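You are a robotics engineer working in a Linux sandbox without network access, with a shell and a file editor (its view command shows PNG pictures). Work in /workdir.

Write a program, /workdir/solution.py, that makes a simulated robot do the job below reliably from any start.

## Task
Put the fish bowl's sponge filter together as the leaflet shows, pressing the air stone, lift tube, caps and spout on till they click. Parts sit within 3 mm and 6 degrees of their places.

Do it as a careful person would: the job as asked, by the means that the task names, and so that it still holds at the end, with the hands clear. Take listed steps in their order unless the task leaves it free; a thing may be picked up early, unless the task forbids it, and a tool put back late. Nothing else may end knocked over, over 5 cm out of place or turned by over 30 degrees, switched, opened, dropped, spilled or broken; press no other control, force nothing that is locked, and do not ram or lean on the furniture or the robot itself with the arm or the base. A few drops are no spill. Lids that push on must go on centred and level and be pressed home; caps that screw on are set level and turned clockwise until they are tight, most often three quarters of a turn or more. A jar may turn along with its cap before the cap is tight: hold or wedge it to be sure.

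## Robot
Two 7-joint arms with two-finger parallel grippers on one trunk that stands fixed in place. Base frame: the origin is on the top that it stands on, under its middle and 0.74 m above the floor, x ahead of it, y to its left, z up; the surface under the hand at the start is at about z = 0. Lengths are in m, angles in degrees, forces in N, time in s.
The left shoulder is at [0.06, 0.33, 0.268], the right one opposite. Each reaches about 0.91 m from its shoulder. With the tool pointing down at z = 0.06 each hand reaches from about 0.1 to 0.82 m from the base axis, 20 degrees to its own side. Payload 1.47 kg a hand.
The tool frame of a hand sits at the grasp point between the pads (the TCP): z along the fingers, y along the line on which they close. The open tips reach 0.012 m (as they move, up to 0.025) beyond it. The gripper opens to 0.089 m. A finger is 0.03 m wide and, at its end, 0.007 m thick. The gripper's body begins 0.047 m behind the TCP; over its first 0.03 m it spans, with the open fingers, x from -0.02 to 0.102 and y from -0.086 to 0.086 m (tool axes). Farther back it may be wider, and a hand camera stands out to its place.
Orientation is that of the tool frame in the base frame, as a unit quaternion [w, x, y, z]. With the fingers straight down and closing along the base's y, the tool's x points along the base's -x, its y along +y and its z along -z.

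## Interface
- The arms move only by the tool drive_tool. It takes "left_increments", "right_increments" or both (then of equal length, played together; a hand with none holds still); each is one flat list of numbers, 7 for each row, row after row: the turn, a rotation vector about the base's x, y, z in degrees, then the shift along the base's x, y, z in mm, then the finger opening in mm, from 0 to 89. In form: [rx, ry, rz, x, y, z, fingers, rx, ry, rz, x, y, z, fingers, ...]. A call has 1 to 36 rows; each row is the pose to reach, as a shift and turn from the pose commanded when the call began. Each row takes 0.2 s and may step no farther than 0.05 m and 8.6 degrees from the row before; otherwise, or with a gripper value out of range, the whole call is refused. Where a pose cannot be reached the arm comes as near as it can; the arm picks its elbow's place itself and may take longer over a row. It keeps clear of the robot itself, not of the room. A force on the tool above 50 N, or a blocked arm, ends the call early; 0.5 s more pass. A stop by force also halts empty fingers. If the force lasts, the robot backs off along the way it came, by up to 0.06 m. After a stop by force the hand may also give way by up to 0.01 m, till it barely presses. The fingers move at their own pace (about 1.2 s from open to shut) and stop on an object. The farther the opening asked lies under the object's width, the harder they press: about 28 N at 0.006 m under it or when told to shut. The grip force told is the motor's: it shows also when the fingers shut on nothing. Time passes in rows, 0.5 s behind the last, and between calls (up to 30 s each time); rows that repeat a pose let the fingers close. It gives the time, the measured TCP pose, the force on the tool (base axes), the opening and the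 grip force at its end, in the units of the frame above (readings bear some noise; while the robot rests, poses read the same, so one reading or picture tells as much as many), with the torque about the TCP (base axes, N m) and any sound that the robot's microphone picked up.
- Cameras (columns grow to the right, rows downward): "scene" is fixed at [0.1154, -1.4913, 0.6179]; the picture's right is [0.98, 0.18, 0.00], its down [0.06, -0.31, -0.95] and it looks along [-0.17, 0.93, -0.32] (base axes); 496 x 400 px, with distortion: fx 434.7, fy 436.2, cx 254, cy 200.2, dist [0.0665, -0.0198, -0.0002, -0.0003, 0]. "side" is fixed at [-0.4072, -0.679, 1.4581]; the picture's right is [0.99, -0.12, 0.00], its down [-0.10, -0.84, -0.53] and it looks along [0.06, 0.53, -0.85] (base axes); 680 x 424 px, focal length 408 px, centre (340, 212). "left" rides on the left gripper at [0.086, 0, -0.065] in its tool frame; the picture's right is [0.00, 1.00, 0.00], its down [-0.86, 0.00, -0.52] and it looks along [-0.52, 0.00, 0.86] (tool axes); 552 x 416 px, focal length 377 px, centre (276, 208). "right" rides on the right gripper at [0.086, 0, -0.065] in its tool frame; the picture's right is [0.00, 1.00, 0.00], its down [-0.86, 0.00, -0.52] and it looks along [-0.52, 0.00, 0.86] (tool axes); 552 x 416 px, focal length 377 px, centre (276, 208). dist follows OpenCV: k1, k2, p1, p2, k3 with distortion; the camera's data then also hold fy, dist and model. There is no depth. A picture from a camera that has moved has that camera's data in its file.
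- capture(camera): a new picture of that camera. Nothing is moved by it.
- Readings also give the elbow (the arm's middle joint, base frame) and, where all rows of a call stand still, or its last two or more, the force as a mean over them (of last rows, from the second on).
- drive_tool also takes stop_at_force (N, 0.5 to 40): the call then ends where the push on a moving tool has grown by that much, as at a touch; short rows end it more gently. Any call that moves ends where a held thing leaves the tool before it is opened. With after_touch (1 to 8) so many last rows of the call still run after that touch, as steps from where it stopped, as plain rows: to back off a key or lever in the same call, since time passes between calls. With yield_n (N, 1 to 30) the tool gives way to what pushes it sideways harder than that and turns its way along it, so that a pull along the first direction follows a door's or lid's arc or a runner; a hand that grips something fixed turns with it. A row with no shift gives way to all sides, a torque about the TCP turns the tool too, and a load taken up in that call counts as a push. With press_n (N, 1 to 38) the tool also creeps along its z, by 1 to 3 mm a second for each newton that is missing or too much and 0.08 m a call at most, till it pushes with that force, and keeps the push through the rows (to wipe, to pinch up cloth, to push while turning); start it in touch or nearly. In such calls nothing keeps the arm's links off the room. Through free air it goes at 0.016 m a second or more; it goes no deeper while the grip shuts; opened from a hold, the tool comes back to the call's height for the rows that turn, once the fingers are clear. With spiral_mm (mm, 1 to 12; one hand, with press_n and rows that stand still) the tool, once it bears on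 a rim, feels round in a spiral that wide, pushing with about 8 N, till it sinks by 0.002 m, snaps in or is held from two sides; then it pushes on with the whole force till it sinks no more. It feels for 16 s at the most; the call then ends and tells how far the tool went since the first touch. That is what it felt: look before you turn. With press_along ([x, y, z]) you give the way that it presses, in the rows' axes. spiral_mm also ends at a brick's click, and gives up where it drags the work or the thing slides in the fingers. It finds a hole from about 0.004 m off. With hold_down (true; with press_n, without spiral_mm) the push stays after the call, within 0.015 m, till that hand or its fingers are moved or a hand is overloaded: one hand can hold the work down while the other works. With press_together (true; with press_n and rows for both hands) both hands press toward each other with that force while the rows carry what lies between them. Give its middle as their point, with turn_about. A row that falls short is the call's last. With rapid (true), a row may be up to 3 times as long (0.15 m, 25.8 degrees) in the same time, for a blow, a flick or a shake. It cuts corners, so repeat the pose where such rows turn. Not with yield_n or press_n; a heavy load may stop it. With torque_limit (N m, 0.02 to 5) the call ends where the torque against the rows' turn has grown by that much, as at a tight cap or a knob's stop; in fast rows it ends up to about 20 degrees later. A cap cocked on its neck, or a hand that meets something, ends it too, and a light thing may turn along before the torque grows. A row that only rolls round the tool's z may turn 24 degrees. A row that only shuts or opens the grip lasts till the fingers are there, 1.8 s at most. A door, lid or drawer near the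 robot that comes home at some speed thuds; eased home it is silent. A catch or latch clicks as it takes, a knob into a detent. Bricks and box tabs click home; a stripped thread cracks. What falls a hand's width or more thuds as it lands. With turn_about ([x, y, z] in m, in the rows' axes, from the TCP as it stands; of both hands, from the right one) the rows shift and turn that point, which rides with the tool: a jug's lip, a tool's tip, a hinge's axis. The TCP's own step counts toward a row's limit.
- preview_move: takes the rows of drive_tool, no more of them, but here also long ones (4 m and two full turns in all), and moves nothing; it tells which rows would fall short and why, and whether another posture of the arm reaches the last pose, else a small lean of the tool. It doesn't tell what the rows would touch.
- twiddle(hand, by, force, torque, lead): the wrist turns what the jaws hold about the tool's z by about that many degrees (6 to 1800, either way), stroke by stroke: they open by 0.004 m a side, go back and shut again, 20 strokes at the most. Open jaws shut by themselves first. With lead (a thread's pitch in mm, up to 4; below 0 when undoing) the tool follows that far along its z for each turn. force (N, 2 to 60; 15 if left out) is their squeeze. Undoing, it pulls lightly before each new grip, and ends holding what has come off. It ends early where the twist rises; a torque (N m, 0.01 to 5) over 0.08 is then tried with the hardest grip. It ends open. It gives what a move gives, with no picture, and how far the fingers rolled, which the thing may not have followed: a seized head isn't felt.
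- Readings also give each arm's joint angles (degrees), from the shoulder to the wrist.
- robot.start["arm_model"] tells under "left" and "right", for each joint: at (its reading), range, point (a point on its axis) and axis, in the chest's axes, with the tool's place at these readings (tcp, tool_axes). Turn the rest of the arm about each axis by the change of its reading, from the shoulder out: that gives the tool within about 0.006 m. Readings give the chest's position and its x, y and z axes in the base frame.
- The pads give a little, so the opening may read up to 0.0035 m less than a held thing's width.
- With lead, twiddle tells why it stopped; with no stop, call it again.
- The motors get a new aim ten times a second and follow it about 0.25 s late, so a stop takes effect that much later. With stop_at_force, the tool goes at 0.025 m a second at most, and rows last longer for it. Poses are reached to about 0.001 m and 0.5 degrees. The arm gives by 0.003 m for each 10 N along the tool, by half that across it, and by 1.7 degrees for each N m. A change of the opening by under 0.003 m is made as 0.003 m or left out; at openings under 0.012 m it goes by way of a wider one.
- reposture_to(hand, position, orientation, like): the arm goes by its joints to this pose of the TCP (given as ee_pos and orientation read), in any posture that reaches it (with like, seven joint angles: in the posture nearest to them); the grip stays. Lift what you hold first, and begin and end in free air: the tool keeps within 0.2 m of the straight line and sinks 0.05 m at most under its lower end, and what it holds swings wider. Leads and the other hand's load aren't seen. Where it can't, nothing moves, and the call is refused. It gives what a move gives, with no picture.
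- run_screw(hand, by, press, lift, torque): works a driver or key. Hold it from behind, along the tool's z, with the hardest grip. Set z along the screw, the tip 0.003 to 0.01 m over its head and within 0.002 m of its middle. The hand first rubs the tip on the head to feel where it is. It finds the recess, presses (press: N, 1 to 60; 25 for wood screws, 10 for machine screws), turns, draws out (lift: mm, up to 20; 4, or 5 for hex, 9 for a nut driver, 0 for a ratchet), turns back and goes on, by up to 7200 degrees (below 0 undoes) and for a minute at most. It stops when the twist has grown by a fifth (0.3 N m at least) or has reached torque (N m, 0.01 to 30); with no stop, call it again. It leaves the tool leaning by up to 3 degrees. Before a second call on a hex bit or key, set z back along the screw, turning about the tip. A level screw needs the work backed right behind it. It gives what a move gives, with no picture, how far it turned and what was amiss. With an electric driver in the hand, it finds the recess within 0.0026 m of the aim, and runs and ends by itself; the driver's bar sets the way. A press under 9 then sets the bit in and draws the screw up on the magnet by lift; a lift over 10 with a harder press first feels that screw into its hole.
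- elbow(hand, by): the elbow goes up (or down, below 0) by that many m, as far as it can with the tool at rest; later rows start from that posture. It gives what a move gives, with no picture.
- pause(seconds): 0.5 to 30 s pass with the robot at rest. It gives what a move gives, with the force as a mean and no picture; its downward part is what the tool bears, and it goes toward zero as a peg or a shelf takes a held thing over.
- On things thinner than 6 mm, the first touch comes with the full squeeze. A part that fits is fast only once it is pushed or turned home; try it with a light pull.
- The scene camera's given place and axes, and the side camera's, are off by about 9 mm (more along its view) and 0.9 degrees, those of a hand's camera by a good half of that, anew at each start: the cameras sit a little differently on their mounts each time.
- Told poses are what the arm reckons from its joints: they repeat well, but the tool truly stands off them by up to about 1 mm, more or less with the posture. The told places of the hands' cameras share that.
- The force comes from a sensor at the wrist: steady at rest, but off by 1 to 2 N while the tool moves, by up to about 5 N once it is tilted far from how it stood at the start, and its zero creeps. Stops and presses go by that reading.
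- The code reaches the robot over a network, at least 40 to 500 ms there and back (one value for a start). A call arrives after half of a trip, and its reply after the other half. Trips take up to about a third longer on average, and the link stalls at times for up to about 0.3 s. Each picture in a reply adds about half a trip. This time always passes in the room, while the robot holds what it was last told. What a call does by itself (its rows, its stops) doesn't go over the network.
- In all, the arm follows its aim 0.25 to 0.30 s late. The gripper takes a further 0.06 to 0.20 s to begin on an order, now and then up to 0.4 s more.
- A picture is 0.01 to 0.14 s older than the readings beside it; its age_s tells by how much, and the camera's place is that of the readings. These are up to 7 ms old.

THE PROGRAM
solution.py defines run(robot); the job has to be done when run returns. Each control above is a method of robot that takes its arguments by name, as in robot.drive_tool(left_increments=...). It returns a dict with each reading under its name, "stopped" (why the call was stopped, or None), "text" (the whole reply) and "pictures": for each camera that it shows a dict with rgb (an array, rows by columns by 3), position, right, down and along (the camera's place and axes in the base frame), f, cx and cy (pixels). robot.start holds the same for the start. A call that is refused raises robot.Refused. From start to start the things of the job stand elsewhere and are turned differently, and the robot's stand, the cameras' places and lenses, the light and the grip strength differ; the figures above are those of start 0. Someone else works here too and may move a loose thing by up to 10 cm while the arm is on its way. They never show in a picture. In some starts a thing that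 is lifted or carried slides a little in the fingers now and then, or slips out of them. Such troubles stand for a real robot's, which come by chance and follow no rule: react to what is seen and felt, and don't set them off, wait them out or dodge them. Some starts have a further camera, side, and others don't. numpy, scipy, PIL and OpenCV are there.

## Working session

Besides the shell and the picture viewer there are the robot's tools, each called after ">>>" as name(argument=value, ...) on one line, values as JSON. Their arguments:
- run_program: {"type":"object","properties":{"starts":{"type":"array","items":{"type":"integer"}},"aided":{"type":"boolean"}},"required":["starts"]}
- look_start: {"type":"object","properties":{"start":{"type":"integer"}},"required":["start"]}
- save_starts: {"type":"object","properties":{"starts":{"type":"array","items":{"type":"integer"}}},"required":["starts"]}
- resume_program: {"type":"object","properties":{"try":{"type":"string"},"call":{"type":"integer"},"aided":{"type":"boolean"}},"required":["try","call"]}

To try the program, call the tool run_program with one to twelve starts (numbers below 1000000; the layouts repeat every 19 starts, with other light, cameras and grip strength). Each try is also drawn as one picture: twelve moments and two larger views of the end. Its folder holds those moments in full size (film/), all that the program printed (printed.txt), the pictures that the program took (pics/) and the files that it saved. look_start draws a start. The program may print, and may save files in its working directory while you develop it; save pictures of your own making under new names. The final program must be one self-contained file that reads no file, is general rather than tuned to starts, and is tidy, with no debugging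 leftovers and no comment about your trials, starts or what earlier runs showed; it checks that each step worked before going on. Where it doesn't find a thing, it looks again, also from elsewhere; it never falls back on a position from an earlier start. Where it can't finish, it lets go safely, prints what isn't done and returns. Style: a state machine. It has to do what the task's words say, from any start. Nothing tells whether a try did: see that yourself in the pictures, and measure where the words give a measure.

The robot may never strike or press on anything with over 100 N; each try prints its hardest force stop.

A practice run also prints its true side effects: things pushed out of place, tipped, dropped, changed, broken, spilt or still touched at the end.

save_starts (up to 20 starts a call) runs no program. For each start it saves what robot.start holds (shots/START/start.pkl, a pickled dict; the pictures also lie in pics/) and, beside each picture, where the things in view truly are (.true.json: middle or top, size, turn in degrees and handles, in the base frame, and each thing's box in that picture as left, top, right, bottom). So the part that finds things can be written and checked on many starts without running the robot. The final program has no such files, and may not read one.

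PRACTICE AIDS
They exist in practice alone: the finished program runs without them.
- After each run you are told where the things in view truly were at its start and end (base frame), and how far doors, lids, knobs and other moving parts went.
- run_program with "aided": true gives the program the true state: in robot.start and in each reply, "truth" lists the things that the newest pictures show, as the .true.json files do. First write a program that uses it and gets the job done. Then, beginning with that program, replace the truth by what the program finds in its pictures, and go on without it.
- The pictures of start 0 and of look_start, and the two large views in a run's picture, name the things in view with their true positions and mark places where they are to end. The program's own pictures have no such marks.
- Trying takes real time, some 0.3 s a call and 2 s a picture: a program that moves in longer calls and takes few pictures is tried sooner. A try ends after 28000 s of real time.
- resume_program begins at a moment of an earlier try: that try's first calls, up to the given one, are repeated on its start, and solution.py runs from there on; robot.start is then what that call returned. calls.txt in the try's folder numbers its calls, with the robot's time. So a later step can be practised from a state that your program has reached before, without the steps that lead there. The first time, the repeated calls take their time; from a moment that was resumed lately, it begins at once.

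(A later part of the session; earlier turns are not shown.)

```bash
cd /workdir && cat src/p5_job.py | sed -n 341,670p
```

```text
        spins = 6 * (kind is SPOUT and abs(hand.load.pose.R[1, 1]) > 0.7) * np.abs(hand.load.pose.axis)
        pads = view.tool @ ((tip_reach(hand.width) - kind.bite / 2) * Z)
        guesses = [(0, 0.0003, 1, 0.0, FINE_RADII), (0, 0.0003, 1, 0.02, NEAR_RADII), (0, 0.004, 8, 0.15, WIDE_RADII[2:])]
        guesses += [(tipped, 0.004, 8, 0.2, NEAR_RADII) for tipped in (-20, 20, -45, 45)]
        for tipped, slide, pivot, doubt, radii in guesses:
            if best < (0.5 if tipped else 0.85):
                held.pose = gripped.turned(tipped * view.tool.R[:, 1], pads)
                spread = spread_of([0.003, 0.0003, slide], np.maximum([0.5, pivot, 0.5], spins))
                worth = fit([held], [view], others, spread, radii, frame=view.tool.R) - doubt
                if worth > best:
                    best, found = worth, held.pose
        held.pose = found
        if not hand.is_propped and Patch(held.kind, held.middle, [view], others).overlap(held) < 0.4:
            hand.load = None
            raise Trouble(f"the {kind.name} is no longer between the fingers")
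        hand.load.pose = view.tool.inverse() @ held.pose
        return best

    def set_down(self):
        """Lays or stands the part on a free spot."""
        hand, goal = self.hand, self.course.goal
        self.go((goal.pose @ hand.load.pose.inverse()).shifted(0.06 * Z))
        self.measure_load(hand.look())
        tool = goal.pose @ hand.load.pose.inverse()
        hand.settle(tool.shifted(0.06 * Z))
        unloaded = hand.force
        hand.feel(tool.shifted(-0.004 * Z), 0.012 + self.course.fall)
        hand.relax(unloaded)
        if hand.pose.p[2] > tool.p[2] + self.course.fall + 0.006:
            self.withdraw(0.04)
            raise Trouble("something is on the spot that looked free")
        hand.settle(hand.pose.shifted(0.0005 * Z))
        self.part = self.let_go()
        self.bench.loose.append(self.part)
        self.lays += 1
        self.setbacks += 2 * (self.lays > 5)
        self.withdraw(0.05)
        return State.INSPECT

    def measure_seat(self):
        """Measures the held part and its seat in one picture."""
        bench, seat, view = self.bench, self.seat, self.hand.look()
        self.measure_load(view)
        if not bench.refit_assembly([view]):
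            raise Trouble("the filter is not where it was")
        self.target = seat.pose(bench.foot)
        if seat.kind is not SPOUT:
            held = view.carried[0].pose
            self.target.R = turn(swing(held.axis, Z)) @ held.R
        if seat.goes_on is not FOOT:
            tube = next(other.part for other in self.seats if other.kind is seat.goes_on and other.side == seat.side)
            seen = Thing(tube.kind, tube.pose)
            fit([seen], [view], bench.things(but=tube), spread_of(0.0003, [0.6, 0.6, 0]), FINE_RADII)
            self.target = self.target.shifted(level(seen.pose @ (tube.kind.length * Z) - self.target.p))

    def over_seat(self, height, aside=np.zeros(3)):
        """The tool's pose that holds the part this high over its place."""
        return self.target.shifted(height * Z + aside) @ self.hand.load.pose.inverse()

    def way_left(self):
        """How high the held part is over its place."""
        return (self.hand.pose @ self.hand.load.pose.p)[2] - self.target.p[2]

    def back_off(self):
        self.hand.move(self.hand.pose.shifted((self.seat.depth + 0.01 - self.way_left()) * Z), 0.004)
        raise Trouble(f"the {self.seat.kind.name} does not go on")

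    def align(self):
        """Holds the part over its seat till a picture shows the two in line."""
        hand, hover = self.hand, self.seat.hover
        self.target = Pose(self.seat.pose(self.bench.foot).p, self.course.goal.pose.R)
        self.go(self.over_seat(hover))
        self.at_seat, self.clicks, self.pushes = True, self.rig.clicks(), 0
        for _ in range(3):
            self.measure_seat()
            tool = self.over_seat(hover)
            if hand.pose.is_near(tool, 0.005, 4):
                break
            if not hand.pose.is_near(tool, 0.04, 12):
                raise Trouble(f"the {self.seat.kind.name} is far out of line with its seat")
            hand.settle(tool, tolerance=0.002)
        return State.THREAD

    def thread(self):
        """Gets the part started on its seat: by light tries round the measured place, at last in a spiral."""
        hand, seat = self.hand, self.seat
        if not hand.feel(self.over_seat(seat.depth + 0.004), 0.0, 5):
            hand.move(hand.pose.shifted(0.003 * Z))
        self.unloaded = hand.force
        if not any(self.try_on() for _ in range(8 if seat.kind in SPONGES else 12)):
            if self.tries >= 2 and seat.kind not in SPONGES:
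                hand.settle(self.over_seat(seat.depth + 0.003), hand.load.pose.p)
                hand.spiral(9)
                hand.relax(self.unloaded)
            if not self.is_threaded():
                self.back_off()
        return State.TRUE_UP if seat.kind is SPOUT and not self.clicked else State.PRESS

    def try_on(self):
        """Lowers the part at the likeliest spot, and lifts it again if it doesn't go on there."""
        hand, depth, soft = self.hand, self.seat.depth, self.seat.kind in SPONGES
        frame = turn(heading(hand.pose.R[:, 0]) * Z)[:, :2]
        hand.settle(self.over_seat(depth + 0.003, frame @ self.hunch.best()), hand.load.pose.p, (0.0004, 0.0004, 0.0015))
        hand.sink(self.way_left() - depth + 0.006, 0.01, 4.5 if soft else 6)
        if soft and self.is_firm():
            hand.sink(self.way_left() - depth + 0.008, 0.01, 6)
        if self.is_threaded():
            return True
        self.hunch.missed((hand.pose @ hand.load.pose.p - self.target.p) @ frame)
        if soft:
            hand.load.pose = hand.load.pose.shifted(max(0.0, depth - 0.001 - self.way_left()) * hand.pose.R[2])
        hand.move(hand.pose.shifted(0.003 * Z), 0.002)
        return False

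    def is_firm(self):
        """A sponge stops giving between the fingers once the tube is in it."""
        return self.hand.width > self.course.grasp.width - 0.005

    def is_threaded(self):
        return self.clicked or (self.way_left() < self.seat.depth - 0.0028 and self.is_firm())

    def true_up(self):
        """Turns the spout on its tube till the nozzle points away from the air inlet."""
        hand = self.hand
        hand.relax(self.unloaded)
        for _ in range(2):
            self.measure_seat()
            spout = hand.pose @ hand.load.pose
            error = wrap(heading(self.target.R[:, 0]) - heading(spout.R[:, 0]))
            if abs(error) < 1.5:
                break
            hand.move(hand.pose.turned(error * Z, spout.p))
        return State.PRESS

    def press(self):
        """Leads the part down to its place, presses it till it clicks if it is one that does, and lets go."""
        hand, kind = self.hand, self.seat.kind
        fall = self.planner().shortfall(self.over_seat(0), self.course.grasp.width + RELEASE) * (kind in SPONGES)
        for force in (5, 10, 15) if kind in SPONGES else (5, 6, 9):
            hand.sink(self.way_left() - (fall or -0.003), 0.007, force)
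            if self.way_left() < fall + 0.0035 or self.clicked:
                break
            if force == 6 and kind in TUBES:
                hand.spiral(9)
            hand.relax(self.unloaded)
        if kind.clicks and self.way_left() < 0.006 and not self.clicked:
            hand.press(self.way_left() + 0.005, self.HARDEST_PUSH, self.unloaded)
        hand.relax(self.unloaded)
        if not self.clicked and self.way_left() > (self.seat.depth - 0.009 if kind in SPONGES else 0.004):
            self.back_off()
        self.let_go()
        self.withdraw(0.03 + kind.bite)
        return State.CHECK

    def seated(self, seat, views, others):
        """The part as the views show it on its seat; None if it isn't there."""
        home = seat.pose(self.bench.foot)
        spread = spread_of([0.0005, 0.0005, 0.003], [2, 2, 8 * (seat.kind is SPOUT)])
        best, found = 0.23, None
        for high in np.arange(0, seat.depth + 0.004, 0.008):
            part = Thing(seat.kind, home.shifted(high * Z))
            support = fit([part], views, others, spread, COARSE_RADII)
            worth = support * (0.2 + 0.8 * Patch(seat.kind, part.middle, views, others).overlap(part)) - 0.1 * (high > 0)
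            if worth > best:
                best, found = worth, part
            if best > 0.6:
                break
        return found

    def errors(self, part):
        """How far a part stands above its place, and by how much a spout has to be turned."""
        home = self.seat.pose(self.bench.foot)
        askew = wrap(heading(home.R[:, 0]) - heading(part.pose.R[:, 0])) * (part.kind is SPOUT)
        return part.pose.p[2] - home.p[2], askew

    def check(self):
        """Looks whether the part sits in its place: from where the hand is and, in doubt, from round it."""
        bench, seat = self.bench, self.seat
        self.at_seat = False
        bench.pending = [Thing(seat.kind, seat.pose(bench.foot).shifted(seat.depth * Z))]
        for closer in (False, True):
            middle = seat.pose(bench.foot) @ seat.kind.middle
            views = self.look_round(middle, slants=(45, 31)) if closer else [self.hand.look()]
            bench.refit_assembly(views, [Thing(seat.kind, seat.pose(bench.foot))])
            part = self.part = self.seated(seat, views, bench.things())
            if part and np.less(np.abs(self.errors(part)), (0.002, 3)).all():
                break
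        if part is None:
            raise Trouble(f"the {seat.kind.name} is not in its place")
        high, askew = self.errors(part)
        unpressed = high > 0.0025 or (seat.kind.clicks and not self.clicked)
        if unpressed and self.pushes < 2:
            return State.PUSH
        if high > 0.004 and not self.clicked and self.lays < 4:
            self.lays += 1
            bench.loose.append(part)
            return State.PLAN
        if abs(askew) > 3 and self.twists < 4:
            return State.TWIST
        if unpressed or abs(askew) > 6:
            self.flaws.append(f"the {seat.kind.name} may not sit right")
        part.pose = seat.pose(bench.foot)
        seat.part, self.part, bench.pending = part, None, []
        bench.fitted.append(part)
        print(f"{seat.kind.name} fitted")
        return State.CHOOSE

    def push(self):
        """Pushes a part that stands on its seat home with the finger tips."""
        hand, kind, high = self.hand, self.seat.kind, self.errors(self.part)[0]
        self.pushes, self.at_seat = self.pushes + 1, True
        opening = 0.02 if kind in SPONGES else 0.0
        top = self.seat.pose(self.bench.foot) @ (kind.length * Z)
        planner = self.planner()
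        tools = [Pose(top + (tip_reach(opening) - 0.001) * Z, tool_axes(yaw)) for yaw in range(0, 360, 15)]
        tool = min(tools, key=lambda tool: planner.shortfall(tool.shifted(0.002 * Z), opening) / 0.001
                   + planner.crowding(tool.shifted(0.002 * Z), opening) + planner.effort(hand, tool))
        hand.opening = opening
        self.hover(tool.shifted((high + 0.02) * Z))
        unloaded = hand.force
        hand.feel(tool.shifted(-0.002 * Z), high + 0.008)
        beyond, most = (0.004, self.HARDEST_PUSH) if kind.clicks else (0.001, 12)
        hand.press(hand.pose.p[2] - tool.p[2] + beyond, most, unloaded)
        hand.relax(unloaded)
        self.withdraw(0.045)
        hand.fingers(0.05)
        return State.CHECK

    def twist(self):
        """Takes the spout again where it sits and turns its nozzle straight."""
        self.twists, self.at_seat = self.twists + 1, True
        self.use(self.course.hand)
        hand, grasp, askew = self.hand, self.course.grasp, self.errors(self.part)[1]
        home = self.seat.pose(self.bench.foot)
        tool = home.turned(-askew * Z, home.p) @ grasp.held.pose.inverse()
        hand.opening = grasp.width + RELEASE
        self.hover(tool.shifted(0.04 * Z))
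        if hand.feel(tool, 0.004):
            hand.settle(tool)
            hand.fingers(grasp.width - SPOUT.squeeze)
            hand.drive([hand.pose.turned(share * askew * Z, home.p) for share in np.linspace(0, 1.2, 12)])
            hand.fingers(grasp.width + RELEASE)
        self.withdraw(0.05)
        return State.CHECK

    # ---- ending

    def review(self):
        """Looks at the finished filter's top parts, which sit right only if all under them do."""
        bench = self.bench
        doubtful = [seat for seat in self.seats if seat.kind in (CAP, SPOUT)]
        for distances, slants in (((0.24, 0.28), (50, 40, 31)), ((0.2, 0.24), (31, 18))):
            if doubtful:
                views = self.look_round(bench.foot.pose @ (0.08 * Z), distances, slants)
                bench.find_assembly(views)
                doubtful = [seat for seat in doubtful if not self.seated(seat, views, bench.things(but=seat.part))]
        for seat in doubtful:
            bench.fitted.remove(seat.part)
            seat.part = None
        if doubtful:
            raise Trouble(f"the {doubtful[0].kind.name} is no longer in its place")
        self.go(self.hand.parking)
        print("; ".join(self.flaws) or "the filter is put together")
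        return State.DONE

    def replan(self, goals, limit):
        """A new plan for the part as it is held now. Tells whether there is one."""
        hand = self.hand
        grasp = replace(self.course.grasp, held=Thing(hand.load.kind, hand.load.pose))
        course = self.planner().placing(hand, grasp, goals, limit)
        if course.hand:
            self.course = course
        return course.hand is not None

    def plan_to_put_away(self):
        if not self.replan(self.planner().rest_goals(self.hand.load.kind, inverted=True), 30):
            raise Trouble(f"there is no room to put the {self.hand.load.kind.name} down")

    def recover(self):
        """After a setback: tries again with the part in the hand, puts it down, or looks at everything anew."""
        hand, bench = self.hand, self.bench
        self.part = None
        if hand.load and self.at_seat and self.clicked:
            self.let_go()
        if hand.load is None:
            if self.at_seat:
                hand.move(hand.pose.shifted(0.04 * way_out(hand.pose)), 0.008)
            return State.CHECK if self.at_seat else State.SURVEY
        self.tries += 1 if self.measure_load(hand.look()) > 0.4 else 2
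        if self.course.goal.seat and self.tries < 4:
            if not bench.refit_assembly([hand.look()]):
                bench.find_assembly(self.look_round(bench.foot.middle, (0.3, 0.34)))
            if self.replan(self.planner().seat_goals(self.seat), 10):
                return State.ALIGN
        self.at_seat = False
        self.plan_to_put_away()
        return State.SET_DOWN

    def give_up(self):
        """Puts down what the hand holds, clears the work and tells what is left to do."""
        hand = self.hand

        def put_away():
            self.plan_to_put_away()
            self.set_down()

        def lower_here():
            hand.sink(hand.pose.p[2], 0.0, 3)
            self.let_go()
            self.withdraw(0.06)

        for step in (put_away, lower_here, None):
            try:
                if step is None:
                    self.go(hand.parking)
                elif hand.load is not None:
                    step()
            except Exception as trouble:
                print(trouble)
        print("not done:", ", ".join(kind.name for kind in self.wanted()) or "the last check")
        return State.DONE


def run(robot):
    Job(robot).run()
```

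```bash
cd /workdir && cat src/p4_plan.py
```

```text
# ---------------------------------------------------------------- planning

RELEASE = 0.009


@dataclass
class Purchase:
    """Where the pads can bear on a part: the part's pose once it is gripped and, in its frame, the direction
    of closing, the line of touch midway between the pads and the point on it to aim at."""
    cost: float
    pose: Pose
    closing: np.ndarray
    width: float
    line: np.ndarray
    aim: np.ndarray
    least_play: float = 0.0


@dataclass
class Grasp:
    """A way to take a part: the tool's pose, and the part as it then lies in the tool's frame."""
    tool: Pose
    held: Thing
    width: float
    opening: float
    cost: float


@dataclass
class Goal:
    """A pose to bring a part to, how far it may fall to get there, and the cost of what has to follow."""
    pose: Pose
    fall: float = 0.0
    onward: float = 0.0
    seat: Seat = None


@dataclass
class Plan:
    hand: Hand = None
    grasp: Grasp = None
    goal: Goal = None
    fall: float = 0.0
    cost: float = 14.0


def lean(tool):
    return angle(tool.axis, -Z)


def way_out(tool):
    """The direction nearest to straight up in which the pads slide off a part."""
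    return unit(Z - tool.R[:, 1] * tool.R[2, 1])


def is_hidden(target, eye, things):
    for thing in things:
        back = thing.pose.inverse()
        for solid in thing.kind.solids:
            enter, leave = solid.crossing(back @ eye, back.R @ (target - eye))
            if 0 < enter < min(leave, 0.95):
                return True
    return False


def purchases(part):
    """Across the part, end to end, or, for the air stone, askew, so that the closing fingers turn it."""
    kind, pose, lying = part.kind, part.pose, 60 < part.tilt < 120
    line = np.arange(0.0005, kind.length, MM)[:, None] * Z
    aim, width = (kind.length - kind.bite / 2) * Z, 2 * kind.radius
    if kind is SPOUT:
        off = (NOZZLE_LENGTH - kind.radius) / 2 * X
        on_nozzle = line[np.abs(line[:, 2] - NOZZLE_HEIGHT) < NOZZLE_RADIUS] + off
        for side in (-1, 1):
            yield Purchase(0, pose, side * Y, width, line, aim)
            yield Purchase(1.5, pose, side * X, NOZZLE_LENGTH + kind.radius, on_nozzle, NOZZLE_HEIGHT * Z + off)
    else:
        across = unit(np.cross(Z, pose.axis)) if 1 < part.tilt < 179 else Y
        across = unit(across - pose.axis * (across @ pose.axis))
        pose = Pose(pose.p, np.c_[np.cross(across, pose.axis), across, pose.axis])
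        for spin in range(0, 360, 15):
            yield Purchase(0, pose @ Pose(axes=turn(spin * Z)), Y, width, line, aim)
    for side in (-1, 1) * lying:
        if kind in TUBES + (STONE,):
            for share in (0.25, 0.5):
                yield Purchase(2, pose, side * Y, width, line, share * kind.length * Z)
        if kind not in TUBES:
            chord = np.arange(-0.6 * kind.radius, 0.61 * kind.radius, MM)[:, None] * np.cross(pose.R[2], Z)
            yield Purchase(1.5, pose, side * Z, kind.length, kind.middle + chord, kind.middle)
        for skew in (-25, -13, 13, 25) * (kind is STONE):
            yield Purchase(3, pose.turned(skew * Z, part.middle), side * Y, width, line, kind.middle, abs(skew) / 2 * MM)


def lean_cost(degrees):
    return 0.012 * degrees + 0.3 * (degrees / 45) ** 2


def approaches(part, slope):
    """Each purchase with each direction that the fingers can come from, the most upright first."""
    found = []
    either_end = [part, part.flipped()] if part.kind in SPONGES and part.tilt > 60 else [part]
    for purchase in itertools.chain(*map(purchases, either_end)):
        pose, closing = purchase.pose, purchase.pose.R @ purchase.closing
        if abs(closing[2]) > slope:
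            continue
        straight = pose.R[:, 0] if purchase.closing[2] else -pose.axis
        for degrees in range(-180, 180, 5 if 60 < part.tilt < 120 or part.kind is SPOUT else 10):
            along = turn(degrees * closing) @ straight
            if angle(along, -Z) < 57:
                axes = np.c_[np.cross(closing, along), closing, along]
                found.append((purchase.cost + lean_cost(angle(along, -Z)), purchase, axes))
    return sorted(found, key=lambda entry: entry[0])


class Planner:
    """Weighs ways to grip a part and to bring it to its seat, or to where it can be gripped better."""

    def __init__(self, bench, hands, active, part=None, shunned=(), lays=0):
        self.bench, self.hands, self.active, self.part = bench, hands, active, part
        self.shunned, self.lays = shunned, lays
        self.relief = bench.relief(but=part)
        self.efforts = {}

    def effort(self, hand, tool, rise=0.05):
        """How awkward it is for an arm to come down to a pose."""
        key = (hand.name, rise, *(tool.p / 0.004).round(), *tool.R.ravel().round(2))
        if key not in self.efforts:
            self.efforts[key] = max(self.posture(hand, tool.shifted(up * Z)) for up in {0, rise})
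        return self.efforts[key]

    def posture(self, hand, tool):
        joints = hand.chain.solve(tool)
        if joints is None or hand.chain.forearm_gap(joints, self.relief) < 0:
            return np.inf
        body = tool @ body_skin()[::5]
        nearness = [max(0.0, 0.1 - np.linalg.norm((body - post.pose.p)[:, :2], axis=1).min())
                    for post in self.bench.posts]
        other_shoulder = hand.chain.shoulder * [1, -1, 1] + [0, 0.06 * hand.side, 0.015]
        nearness.append(max(0.0, 0.1 - np.linalg.norm(body - other_shoulder, axis=1).min()))
        if max(nearness) > 0.022:
            return np.inf
        refusals = sum(tool.is_near(Pose(level(pose.p) + tool.p * Z, pose.R), 0.03, 20) for pose in hand.barred)
        return hand.chain.strain(joints) + sum(nearness) / 0.012 + 3 * refusals

    def reluctance(self, tool):
        """A cost for poses that have failed before; after two failures they are out."""
        failures = sum(tool.is_near(other, 0.02, 20) for other in self.shunned)
        return 2.5 * failures if failures < 2 else np.inf

    def shortfall(self, tool, opening):
        """How far the hand would have to rise from a pose to be clear of everything."""
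        width = round(opening / MM)
        return max(0.0, 0.0007 - self.relief.gap(tool @ finger_skin(width), 0.002),
                   0.003 - self.relief.gap(tool @ bulk_skin(width), 0.004))

    def crowding(self, tool, opening):
        """A cost for coming close to things."""
        width = round(opening / MM)
        fingers = self.relief.gaps(tool @ finger_skin(width), (0.004, 0.006, 0.012))
        bulk = self.relief.gaps(tool @ bulk_skin(width), (0.008, 0.014, 0.026))
        return float(np.less(fingers, 0) @ [1.0, 0.5, 0.25] + np.less(bulk, [0.0025, 0.005, 0.008]) @ [0.8, 0.3, 0.15])

    def grasp(self, kind, purchase, axes):
        """The best place for the pads on a line of touch, coming from one direction; None if there is none."""
        pose, width = purchase.pose, purchase.width
        line, aim, tip = pose @ purchase.line, pose @ purchase.aim, tip_reach(width)
        spots = np.array([(x, 0, tip - depth) for x in np.arange(-12, 12.1, 2) * MM
                          for depth in np.linspace(0.002, kind.bite / 2, 10)])
        touch = (line - aim) @ axes + spots[:, None]
        aside, beyond = np.abs(touch[..., 0]), touch[..., 2] - tip
        length = ((aside < 0.014) & (beyond < -0.0013) & (aside + beyond < 0.0113)).sum(1) * MM
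        wanted = min(kind.bite - 0.001, len(line) * MM)
        costs = 2 * (1 - np.minimum(length / wanted, 1)) + np.abs(spots[:, 0]) / 0.02
        best = None
        for play, tight in ((0.014, 0.0), (0.009, 0.4), (0.005, 1.2)):
            if play < purchase.least_play:
                break
            tips = np.vstack([tip_skin(round(opening / MM)) for opening in (width, width + play)])
            gaps = self.relief.gaps(tips @ axes.T + (aim - spots @ axes.T)[:, None], (0.002, 0.004, 0.006))
            totals = np.where((gaps[0] > 0.0008) & (length > 0.0045),
                              costs + tight + 1.0 * (gaps[1] < 0) + 0.5 * (gaps[2] < 0), np.inf)
            k = totals.argmin()
            tool = Pose(aim - axes @ spots[k], axes)
            if np.isfinite(totals[k]) and self.shortfall(tool, width + play) == 0:
                cost = costs[k] + tight + self.crowding(tool, width + play)
                if best is None or cost < best.cost:
                    best = Grasp(tool, Thing(kind, tool.inverse() @ pose), width, width + play, cost)
                if gaps[2][k] > 0:
                    break
        return best

    def blindness(self, hand, grasp, goal):
        """A cost for a seat that fitted parts hide from the camera while the part hovers over it."""
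        if goal.seat is None:
            return 0.0
        hovering = goal.pose.shifted(goal.seat.hover * Z)
        eye = (hovering @ grasp.held.pose.inverse() @ hand.mount).p
        entry = goal.pose.p + goal.seat.depth * Z
        hiding = [thing for thing in self.bench.fitted if norm(level(thing.middle - entry)) > 0.01]
        return 0.8 * sum(is_hidden(point, eye, hiding) for point in (entry, hovering.p))

    def placing(self, hand, grasp, goals, limit):
        """The cheapest of the goals for a part in this grasp, as a plan."""
        best, options = Plan(cost=limit), []
        for goal in goals:
            tool = goal.pose @ grasp.held.pose.inverse()
            if lean(tool) < (47 if goal.seat else 53) and abs(tool.R[2, 1]) < 0.3:
                options.append((goal.onward + (1.8 if goal.seat else 1) * lean_cost(lean(tool)), goal, tool))
        for cost, goal, tool in sorted(options, key=lambda option: option[0]):
            if cost >= best.cost:
                break
            opening = grasp.width + RELEASE
            fall = self.shortfall(tool, opening)
            if fall <= goal.fall:
                tool = tool.shifted(fall * Z)
                cost += fall / 0.012 + self.crowding(tool, opening) + self.blindness(hand, grasp, goal)
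                if cost < best.cost:
                    cost += self.effort(hand, tool)
                if cost < best.cost:
                    best = Plan(hand, grasp, goal, fall, cost)
        return best

    def cheapest(self, part, goals, limit=Plan.cost, slope=0.6):
        """The cheapest plan that takes a part to one of the goals."""
        best, least = Plan(cost=limit), min(goal.onward for goal in goals)
        ups = np.array([goal.pose.R[2] for goal in goals])
        for cost, purchase, axes in approaches(part, slope):
            if cost + least > best.cost - 0.1:
                break
            if (ups @ (purchase.pose.R.T @ axes[:, 2])).min() > -np.cos(np.radians(47 if goals[0].seat else 53)):
                continue
            grasp = self.grasp(part.kind, purchase, axes)
            if grasp is None:
                continue
            cost += grasp.cost + self.reluctance(grasp.tool)
            cost += 0.4 * (part.kind is SPOUT) * (1 - grasp.held.pose.R[0, 0])
            for hand in self.hands:
                spent = cost + 1.2 * (hand is not self.active)
                if spent + least < best.cost:
                    spent += self.effort(hand, grasp.tool)
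                if spent + least < best.cost:
                    plan = self.placing(hand, grasp, goals, best.cost - spent)
                    if plan.hand:
                        plan.cost += spent
                        best = plan
        return best

    def seat_goals(self, seat):
        pose = seat.pose(self.bench.foot)
        return [Goal(pose @ Pose(axes=turn(spin * Z)), 0.018 * (seat.kind in SPONGES), seat=seat)
                for spin in (range(0, 360, 15) if seat.kind is not SPOUT else [0])]

    def goals_on(self, spot, kind, groups, following):
        """Goals on a spot, from groups of attitudes that look alike, with the cost of the best that can follow."""
        goals = []
        for group in groups:
            things = [resting(kind, axes, spot, self.bench.ground) for axes in group]
            if self.relief.gap(things[0].pose @ kind_skin(kind), 0.004) > -0.001:
                onward = self.cheapest(things[0], following, 22.0, 0.25).cost if following else 0.0
                goals += [Goal(thing.pose, 0.008, onward + (1.5 + self.lays) * (thing.tilt > 45)) for thing in things]
        return goals

    def rest_goals(self, kind, seat=None, inverted=False):
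        """Poses on the free board; given the seat, each with the cost of going on from there."""
        yaws = [turn(yaw * Z) for yaw in range(0, 360, 15)]
        rolls = [[SPOUT_ROLL, 90], [-SPOUT_ROLL, -90]] if kind is SPOUT else [[0, 180]]
        lying = [[yaw @ turn(90 * Y) @ turn(roll * Z) for roll in group] for yaw in yaws[::2] for group in rolls]
        standing = [[yaw] for yaw in yaws[::2]] if kind is SPOUT else [yaws] * kind.stands
        on_head = [[axes @ turn(180 * X) for axes in group] for group in standing] * inverted
        final, goals = self.seat_goals(seat) if seat else [], []
        for spot in self.bench.free_spots(self.relief):
            upright = self.goals_on(spot, kind, standing, final)
            flat = self.goals_on(spot, kind, lying, final and (upright or final))
            goals += upright + flat + self.goals_on(spot, kind, on_head, final and (flat or final))
        return goals

    def plan(self, seat, lay_anew=False):
        """Straight to the seat if that goes well, else by way of a free spot. None if there is no grip."""
        direct = Plan() if lay_anew else self.cheapest(self.part, self.seat_goals(seat))
        if direct.cost > (3.5 if self.part.tilt < 45 else 5.5) + self.lays or not direct.hand:
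            goals = self.rest_goals(seat.kind, seat, self.part.tilt > 120)
            staged = self.cheapest(self.part, goals, direct.cost - 1.5 if direct.hand else 36) if goals else Plan()
            if staged.hand:
                return staged
        return direct if direct.hand else None

    def shoves(self):
        """The ways that the part can be pushed along the ground, each with the room that it has at the end."""
        skin = self.part.pose @ kind_skin(self.part.kind)
        floor = skin[:, 2].min()
        room = (np.minimum(room_map(self.relief.heights > floor + 0.004), 0.04)
                + np.minimum(room_map(self.relief.heights > 0.05), 0.12))
        least = min(0.0, self.relief.gap(skin)) - 0.002
        for way in map(toward, range(0, 360, 15)):
            for length in np.arange(0.005, 0.081, 0.005):
                if self.relief.gap(skin + length * way) < least:
                    break
                if length > 0.018:
                    yield room[Relief.cells(self.part.middle + length * way)] + 0.3 * length, length * way

    def nudge(self):
        """A stroke of the shut fingers that pushes the part to where it has more room: hand, start and shift."""
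        part, best = self.part, (18.0, None, None, None)
        skin, shoves = part.pose @ kind_skin(part.kind), sorted(self.shoves(), key=lambda shove: -shove[0])
        leans = [np.zeros(3)] + [degrees * toward(bearing) for degrees in (20, 35) for bearing in range(0, 360, 45)]
        for (room, shift), leaning, quarter in itertools.product(shoves, leans, range(4)):
            cost = (shoves[0][0] - room) / 0.01 + lean_cost(norm(leaning)) + 0.5 * (quarter % 2 == 0)
            if cost > best[0]:
                continue
            way, axes = unit(shift), tool_axes(heading(shift) + 90 * quarter, leaning)
            tips = finger_skin(0) @ axes.T
            tips = tips[tips[:, 2] < tips[:, 2].min() + np.ptp(skin[:, 2]) / 2]
            place = level(part.middle - tips.mean(0)) + (skin[:, 2].min() + 0.002 - tips[:, 2].min()) * Z
            start = Pose(place + ((skin @ way).min() - 0.004 - ((tips + place) @ way).max()) * way, axes)
            rise = max(self.shortfall(start.shifted(share * shift), 0) for share in (0, 0.3, 0.6, 1))
            if rise > 0.4 * np.ptp(skin[:, 2]):
                continue
            start = start.shifted(rise * Z)
            cost += 3 * self.crowding(start, 0) + rise / 0.002 + self.reluctance(start)
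            for hand in self.hands:
                spent = cost + max(self.effort(hand, start), self.effort(hand, start.shifted(shift)))
                if spent < best[0]:
                    best = (spent, hand, start, shift)
        return best[1:]

    def viewpoints(self, hand, target, bearings, slants, distances):
        """Poses from which a hand's camera sees a place, each with its cost and bearing, the cheapest first."""
        airspace, found = self.bench.airspace(), []
        hiding = [thing for thing in self.bench.things(self.part) if norm(level(thing.middle - target)) > 0.02]
        for bearing in bearings:
            for (k, distance), (j, slant) in itertools.product(enumerate(distances), enumerate(slants)):
                tool = hand.view_pose(target, distance, bearing, slant)
                eye = (tool @ hand.mount).p
                if airspace.gap(tool @ hand.skin(hand.OPEN), 0.016) > 0.002 and not is_hidden(target, eye, hiding):
                    found.append((0.5 * (k + j) + self.effort(hand, tool, 0), bearing, tool))
                    if found[-1][0] < 0.5 * (k + j + 1):
                        break
        return sorted((entry for entry in found if entry[0] < 5), key=lambda entry: entry[0])
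```

```bash
cd /workdir && cat src/p3_bench.py
```

```text
# ---------------------------------------------------------------- the workplace

COARSE_RADII = (8, 5, 3, 2)
NEAR_RADII = (14, 9, 5, 3, 2, 2)
FINE_RADII = (5, 3, 2, 2)
WIDE_RADII = (45, 45, 32, 22, 14, 14, 9, 5, 3, 2, 2)


class Bench:
    """What is known of the workplace and of the things on it."""

    def __init__(self, hands):
        self.posts = [Thing(MAST, Pose())] + [Thing(ARM_BASE, Pose(level(hand.chain.shoulder))) for hand in hands]
        self.board = Thing(BOARD, Pose([0.31, 0, 0]))
        self.leaflets, self.neighbours, self.holders = [], [], []
        self.mat = self.ground = self.foot = None
        self.loose, self.pending, self.fitted = [], [], []
        self.sorted_out = False
        self.let_downs = []

    def things(self, but=None):
        """All that can hide a part from a camera."""
        return [thing for thing in self.surroundings + self.assembly if thing is not None and thing is not but]

    def relief(self, but=None):
        return Relief(self.things(but) + self.neighbours, self.ground.heights)

    def airspace(self):
        """The relief for ways through the air, with room for what is not known or may have been moved."""
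        unknown = 0.22 if self.ground is None else 0.05 if self.sorted_out else 0.115
        return Relief(self.things() + self.pending + self.neighbours, np.full(Relief.SHAPE, unknown, np.float32))

    @property
    def assembly(self):
        return [self.foot] + self.fitted

    @property
    def surroundings(self):
        return self.posts + self.leaflets + self.holders + self.loose

    def find_furniture(self, views):
        """Finds the board, the leaflet behind it and the neighbouring kit's mat beside it."""
        hand = views[0].hand
        hand.tint = views[len(views) // 2].board_tint(self.board)
        bare = plan_view(views, "board", BOARD_TOP)
        contrast = box_sum(bare, 0.22, 0.52) - 0.9 * box_sum(bare, 0.25, 0.55)
        board = Thing(BOARD, Pose(peaks(contrast, 0.1, -1, 1)[0]))
        if fit([board], views, [], spread_of([0.02, 0.02, 0], [0, 0, 5]), NEAR_RADII) < 0.25:
            raise Trouble("the work board is not to be seen")
        self.board = board
        mat = Thing(MAT, board.pose @ Pose([0, self.mat_edge(views), 0]))
        leaflet = Thing(LEAFLET, self.leaflet_edge(views))
        self.mat, self.ground = mat, Relief([board, mat])
        self.neighbours = [Thing(OTHER_KIT, mat.pose)]
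        self.leaflets = [leaflet, Thing(OTHER_LEAFLET, mat.pose @ Pose([0.125, 0.02, 0]))]

    def mat_edge(self, views):
        """How far left of the board's middle the mat begins."""
        sides = np.arange(0.26, 0.45, 0.001)
        grid = np.array([[[x, y, BOARD_TOP] for x in np.linspace(-0.09, 0.09, 40)] for y in sides])
        share = plan_view(views, "mat", BOARD_TOP)[Relief.cells(self.board.pose @ grid)].mean(1)
        return sides[np.argmax(share > 0.4)] if share.max() > 0.4 else sides[-1]

    def leaflet_edge(self, views):
        """The pose of the leaflet's lower edge: the longest step from dark to bright behind the board."""
        light = plan_view(views, None, 0.0)
        step = np.clip(np.roll(light, -2, 0) - np.roll(light, 2, 0), 0, 0.5) * (np.roll(light, 2, 0) > 0)
        line = np.linspace(-0.21, 0.21, 70)[:, None] * Y
        poses = [self.board.pose @ Pose([x, y, 0], turn(yaw * Z)) for x in np.arange(0.114, 0.2, 0.002)
                 for y in np.arange(-0.12, 0.12, 0.006) for yaw in np.arange(-6, 6.1, 0.75)]
        edges = np.array([pose @ line for pose in poses])
        sharp = np.clip(np.roll(light, -1, 0) - np.roll(light, 1, 0), 0, 0.8)
        return poses[int((step + 0.2 * sharp)[Relief.cells(edges)].sum(1).argmax())]

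    def follow_board(self, views):
        """Makes the ground agree with close views, for parts that lie by the board's edge."""
        board = Thing(BOARD, self.board.pose)
        fit([board], views, self.things(), spread_of([0.0015, 0.0015, 0], [0, 0, 0.15]), FINE_RADII)
        self.ground = Relief([board, self.mat])

    def in_area(self, place):
        return 0.04 < place[0] < 0.65 and -0.46 < place[1] < self.mat.pose.p[1] + 0.13

    def candidates(self, kind, views, standing=False):
        """Things of a kind that the views show and that are not known yet, the likeliest first."""
        others = self.things()
        hiding = [thing for thing in others if thing.kind.colour != "board"]
        if standing:
            chart = np.mean([plan_view(views, kind.colour, z, hiding) for z in (0.04, 0.06, 0.08, 0.1)], axis=0)
            places = peaks(box_sum(chart, 0.012, 0.012), 0.025, 0.45, 5)
        else:
            chart = plan_view(views, kind.colour, BOARD_TOP + min(kind.radius, kind.length / 2), hiding)
            chart = box_sum(chart, 1.3 * kind.radius, 1.3 * kind.radius)
            places = blob_middles(chart, 0.3 * kind.radius * kind.length) + peaks(chart, 1.8 * kind.radius, 0.55, 8)
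        found, tried = [], []
        for place in filter(self.in_area, places):
            if all(norm(place - other) > 0.5 * kind.radius for other in tried) and len(tried) < 12:
                tried.append(place)
                thing, worth = locate(kind, place, views, others, self.ground, COARSE_RADII, tries=2)
                doubts = sum(other.kind is kind and norm(other.middle - thing.middle) < 0.015
                             for other in self.let_downs)
                found.append((thing, worth - 0.1 * doubts))
        return sorted(found, key=lambda result: -result[1])

    def is_vacant(self, thing):
        return all(norm(level(thing.middle - other.middle)) > 0.8 * max(thing.kind.radius, other.kind.radius)
                   for other in self.loose + self.fitted)

    def find_foot(self, views):
        known, self.foot = self.foot, None
        found = self.candidates(FOOT, views)
        if not found or found[0][1] < 0.45:
            self.foot = known
            raise Trouble("the filter's foot is not to be seen")
        self.foot = found[0][0]

    def find_loose(self, views, wanted):
        """Adds the loose parts that the views show, up to the numbers that are wanted of each kind."""
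        for kinds, standing in ((TUBES, True), ((COARSE,), False), ((FINE,), False),
                                (TUBES, False), ((SPOUT,), False), ((CAP,), False), ((STONE,), False)):
            found = [result for kind in kinds if self.count(kind) < wanted.count(kind)
                     for result in self.candidates(kind, views, standing)]
            for thing, worth in sorted(found, key=lambda result: -result[1]):
                if worth > 0.36 and self.count(thing.kind) < wanted.count(thing.kind) and self.is_vacant(thing):
                    self.loose.append(thing)

    def face_inlet(self, views):
        """Turns the foot's frame so that its x points along the air inlet."""
        darkness = []
        for side in (1, -1):
            point = self.foot.pose @ [side * 0.04, 0, 0.012]
            facing = [view for view in views if side * (view.camera.p - point) @ self.foot.pose.R[:, 0] > -0.03]
            darkness.append(np.mean([pick(view.share("dark"), view.project(point)[None, None]).item()
                                     for view in facing] or [0.5]))
        if darkness[1] > darkness[0] + 0.3:
            self.foot.pose = self.foot.pose.turned(180 * Z, self.foot.pose.p)

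    def refit_assembly(self, views, hiding=(), shifts=(Pose(),)):
        """Follows the foot, with all that is on it, from guesses at its move. Tells whether it is found."""
        best, found = 0.0, self.assembly

        def attempt(things, shift, reach, turns, radii):
            moved = [Thing(thing.kind, shift @ thing.pose) for thing in things]
            spread = spread_of([reach, reach, 0.001], [0, 0, turns])
            support = fit(moved, views, self.surroundings + list(hiding), spread, radii)
            return (support, moved) if support > best + 0.02 else (best, found)

        for shift, search in itertools.product(shifts, ((0.002, 2, FINE_RADII), (0.004, 3, NEAR_RADII),
                                                        (0.02, 15, WIDE_RADII))):
            if best < 0.75:
                best, found = attempt(self.assembly, shift, *search)
        for way in (X, -X, Y, -Y):
            if 0.3 < best < 0.7:
                best, found = attempt(found, Pose(0.007 * found[0].pose.R @ way), 0.004, 3, COARSE_RADII)
        if best < 0.45:
            return False
        for thing, new in zip(self.assembly, found):
            thing.pose = new.pose
        return True

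    def find_assembly(self, views):
        """Finds the foot with all that is on it, also after it has been moved."""
        if self.refit_assembly(views):
            return
        centre = level(self.foot.pose.p)
        places = peaks(box_sum(plan_view(views, "dark", 0.025), 0.06, 0.08), 0.03, 0.3, 12)
        shifts = [Pose(place - centre).turned(yaw * Z, place) for place in places
                  if norm(place - centre) < 0.15 for yaw in (0, -20, 20, -40, 40, -60, 60)]
        if not self.refit_assembly(views, shifts=shifts):
            raise Trouble("the filter is not to be seen")

    def settle(self, thing):
        """Takes out the little tilt and height that a fit leaves on a thing which rests on the ground."""
        axis = thing.pose.axis
        for rest in (Z, -Z) + (unit(level(axis)),) * (thing.kind is not STRAINER):
            if angle(axis, rest) < 7:
                thing.pose = thing.pose.turned(swing(axis, rest), thing.middle)
        gap = self.ground.gap(thing.corners)
        if abs(gap) < 0.0035:
            thing.pose = thing.pose.shifted(-gap * Z)

    def free_spots(self, relief):
        """Places on the bare board with the most room round them."""
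        bare = (Relief([self.board]).heights > 0) & (relief.heights < BOARD_TOP + MM)
        room = room_map(~bare)
        chart = np.minimum(room, 0.04) + 0.2 * np.minimum(room_map(relief.heights > 0.05), 0.1)
        return peaks(chart * (room > 0.022), 0.07, 0, 5)

    def count(self, kind):
        return sum(thing.kind is kind for thing in self.loose)

    def note_holders(self):
        """The lift tube stands on a peg and the strainers stand in a rack; both stay as obstacles."""
        standing = [thing for thing in self.loose if thing.kind in TUBES and thing.pose.axis[2] > 0.9]
        self.holders = [Thing(PEG, Pose(level(thing.middle) + BOARD_TOP * Z)) for thing in standing
                        if thing.kind is LIFT]
        strainers = [level(thing.middle) for thing in standing if thing.kind is STRAINER]
        if len(strainers) == 2:
            self.holders.append(Thing(RACK, Pose(np.mean(strainers, axis=0) + BOARD_TOP * Z,
                                                 turn(heading(strainers[1] - strainers[0]) * Z))))
```

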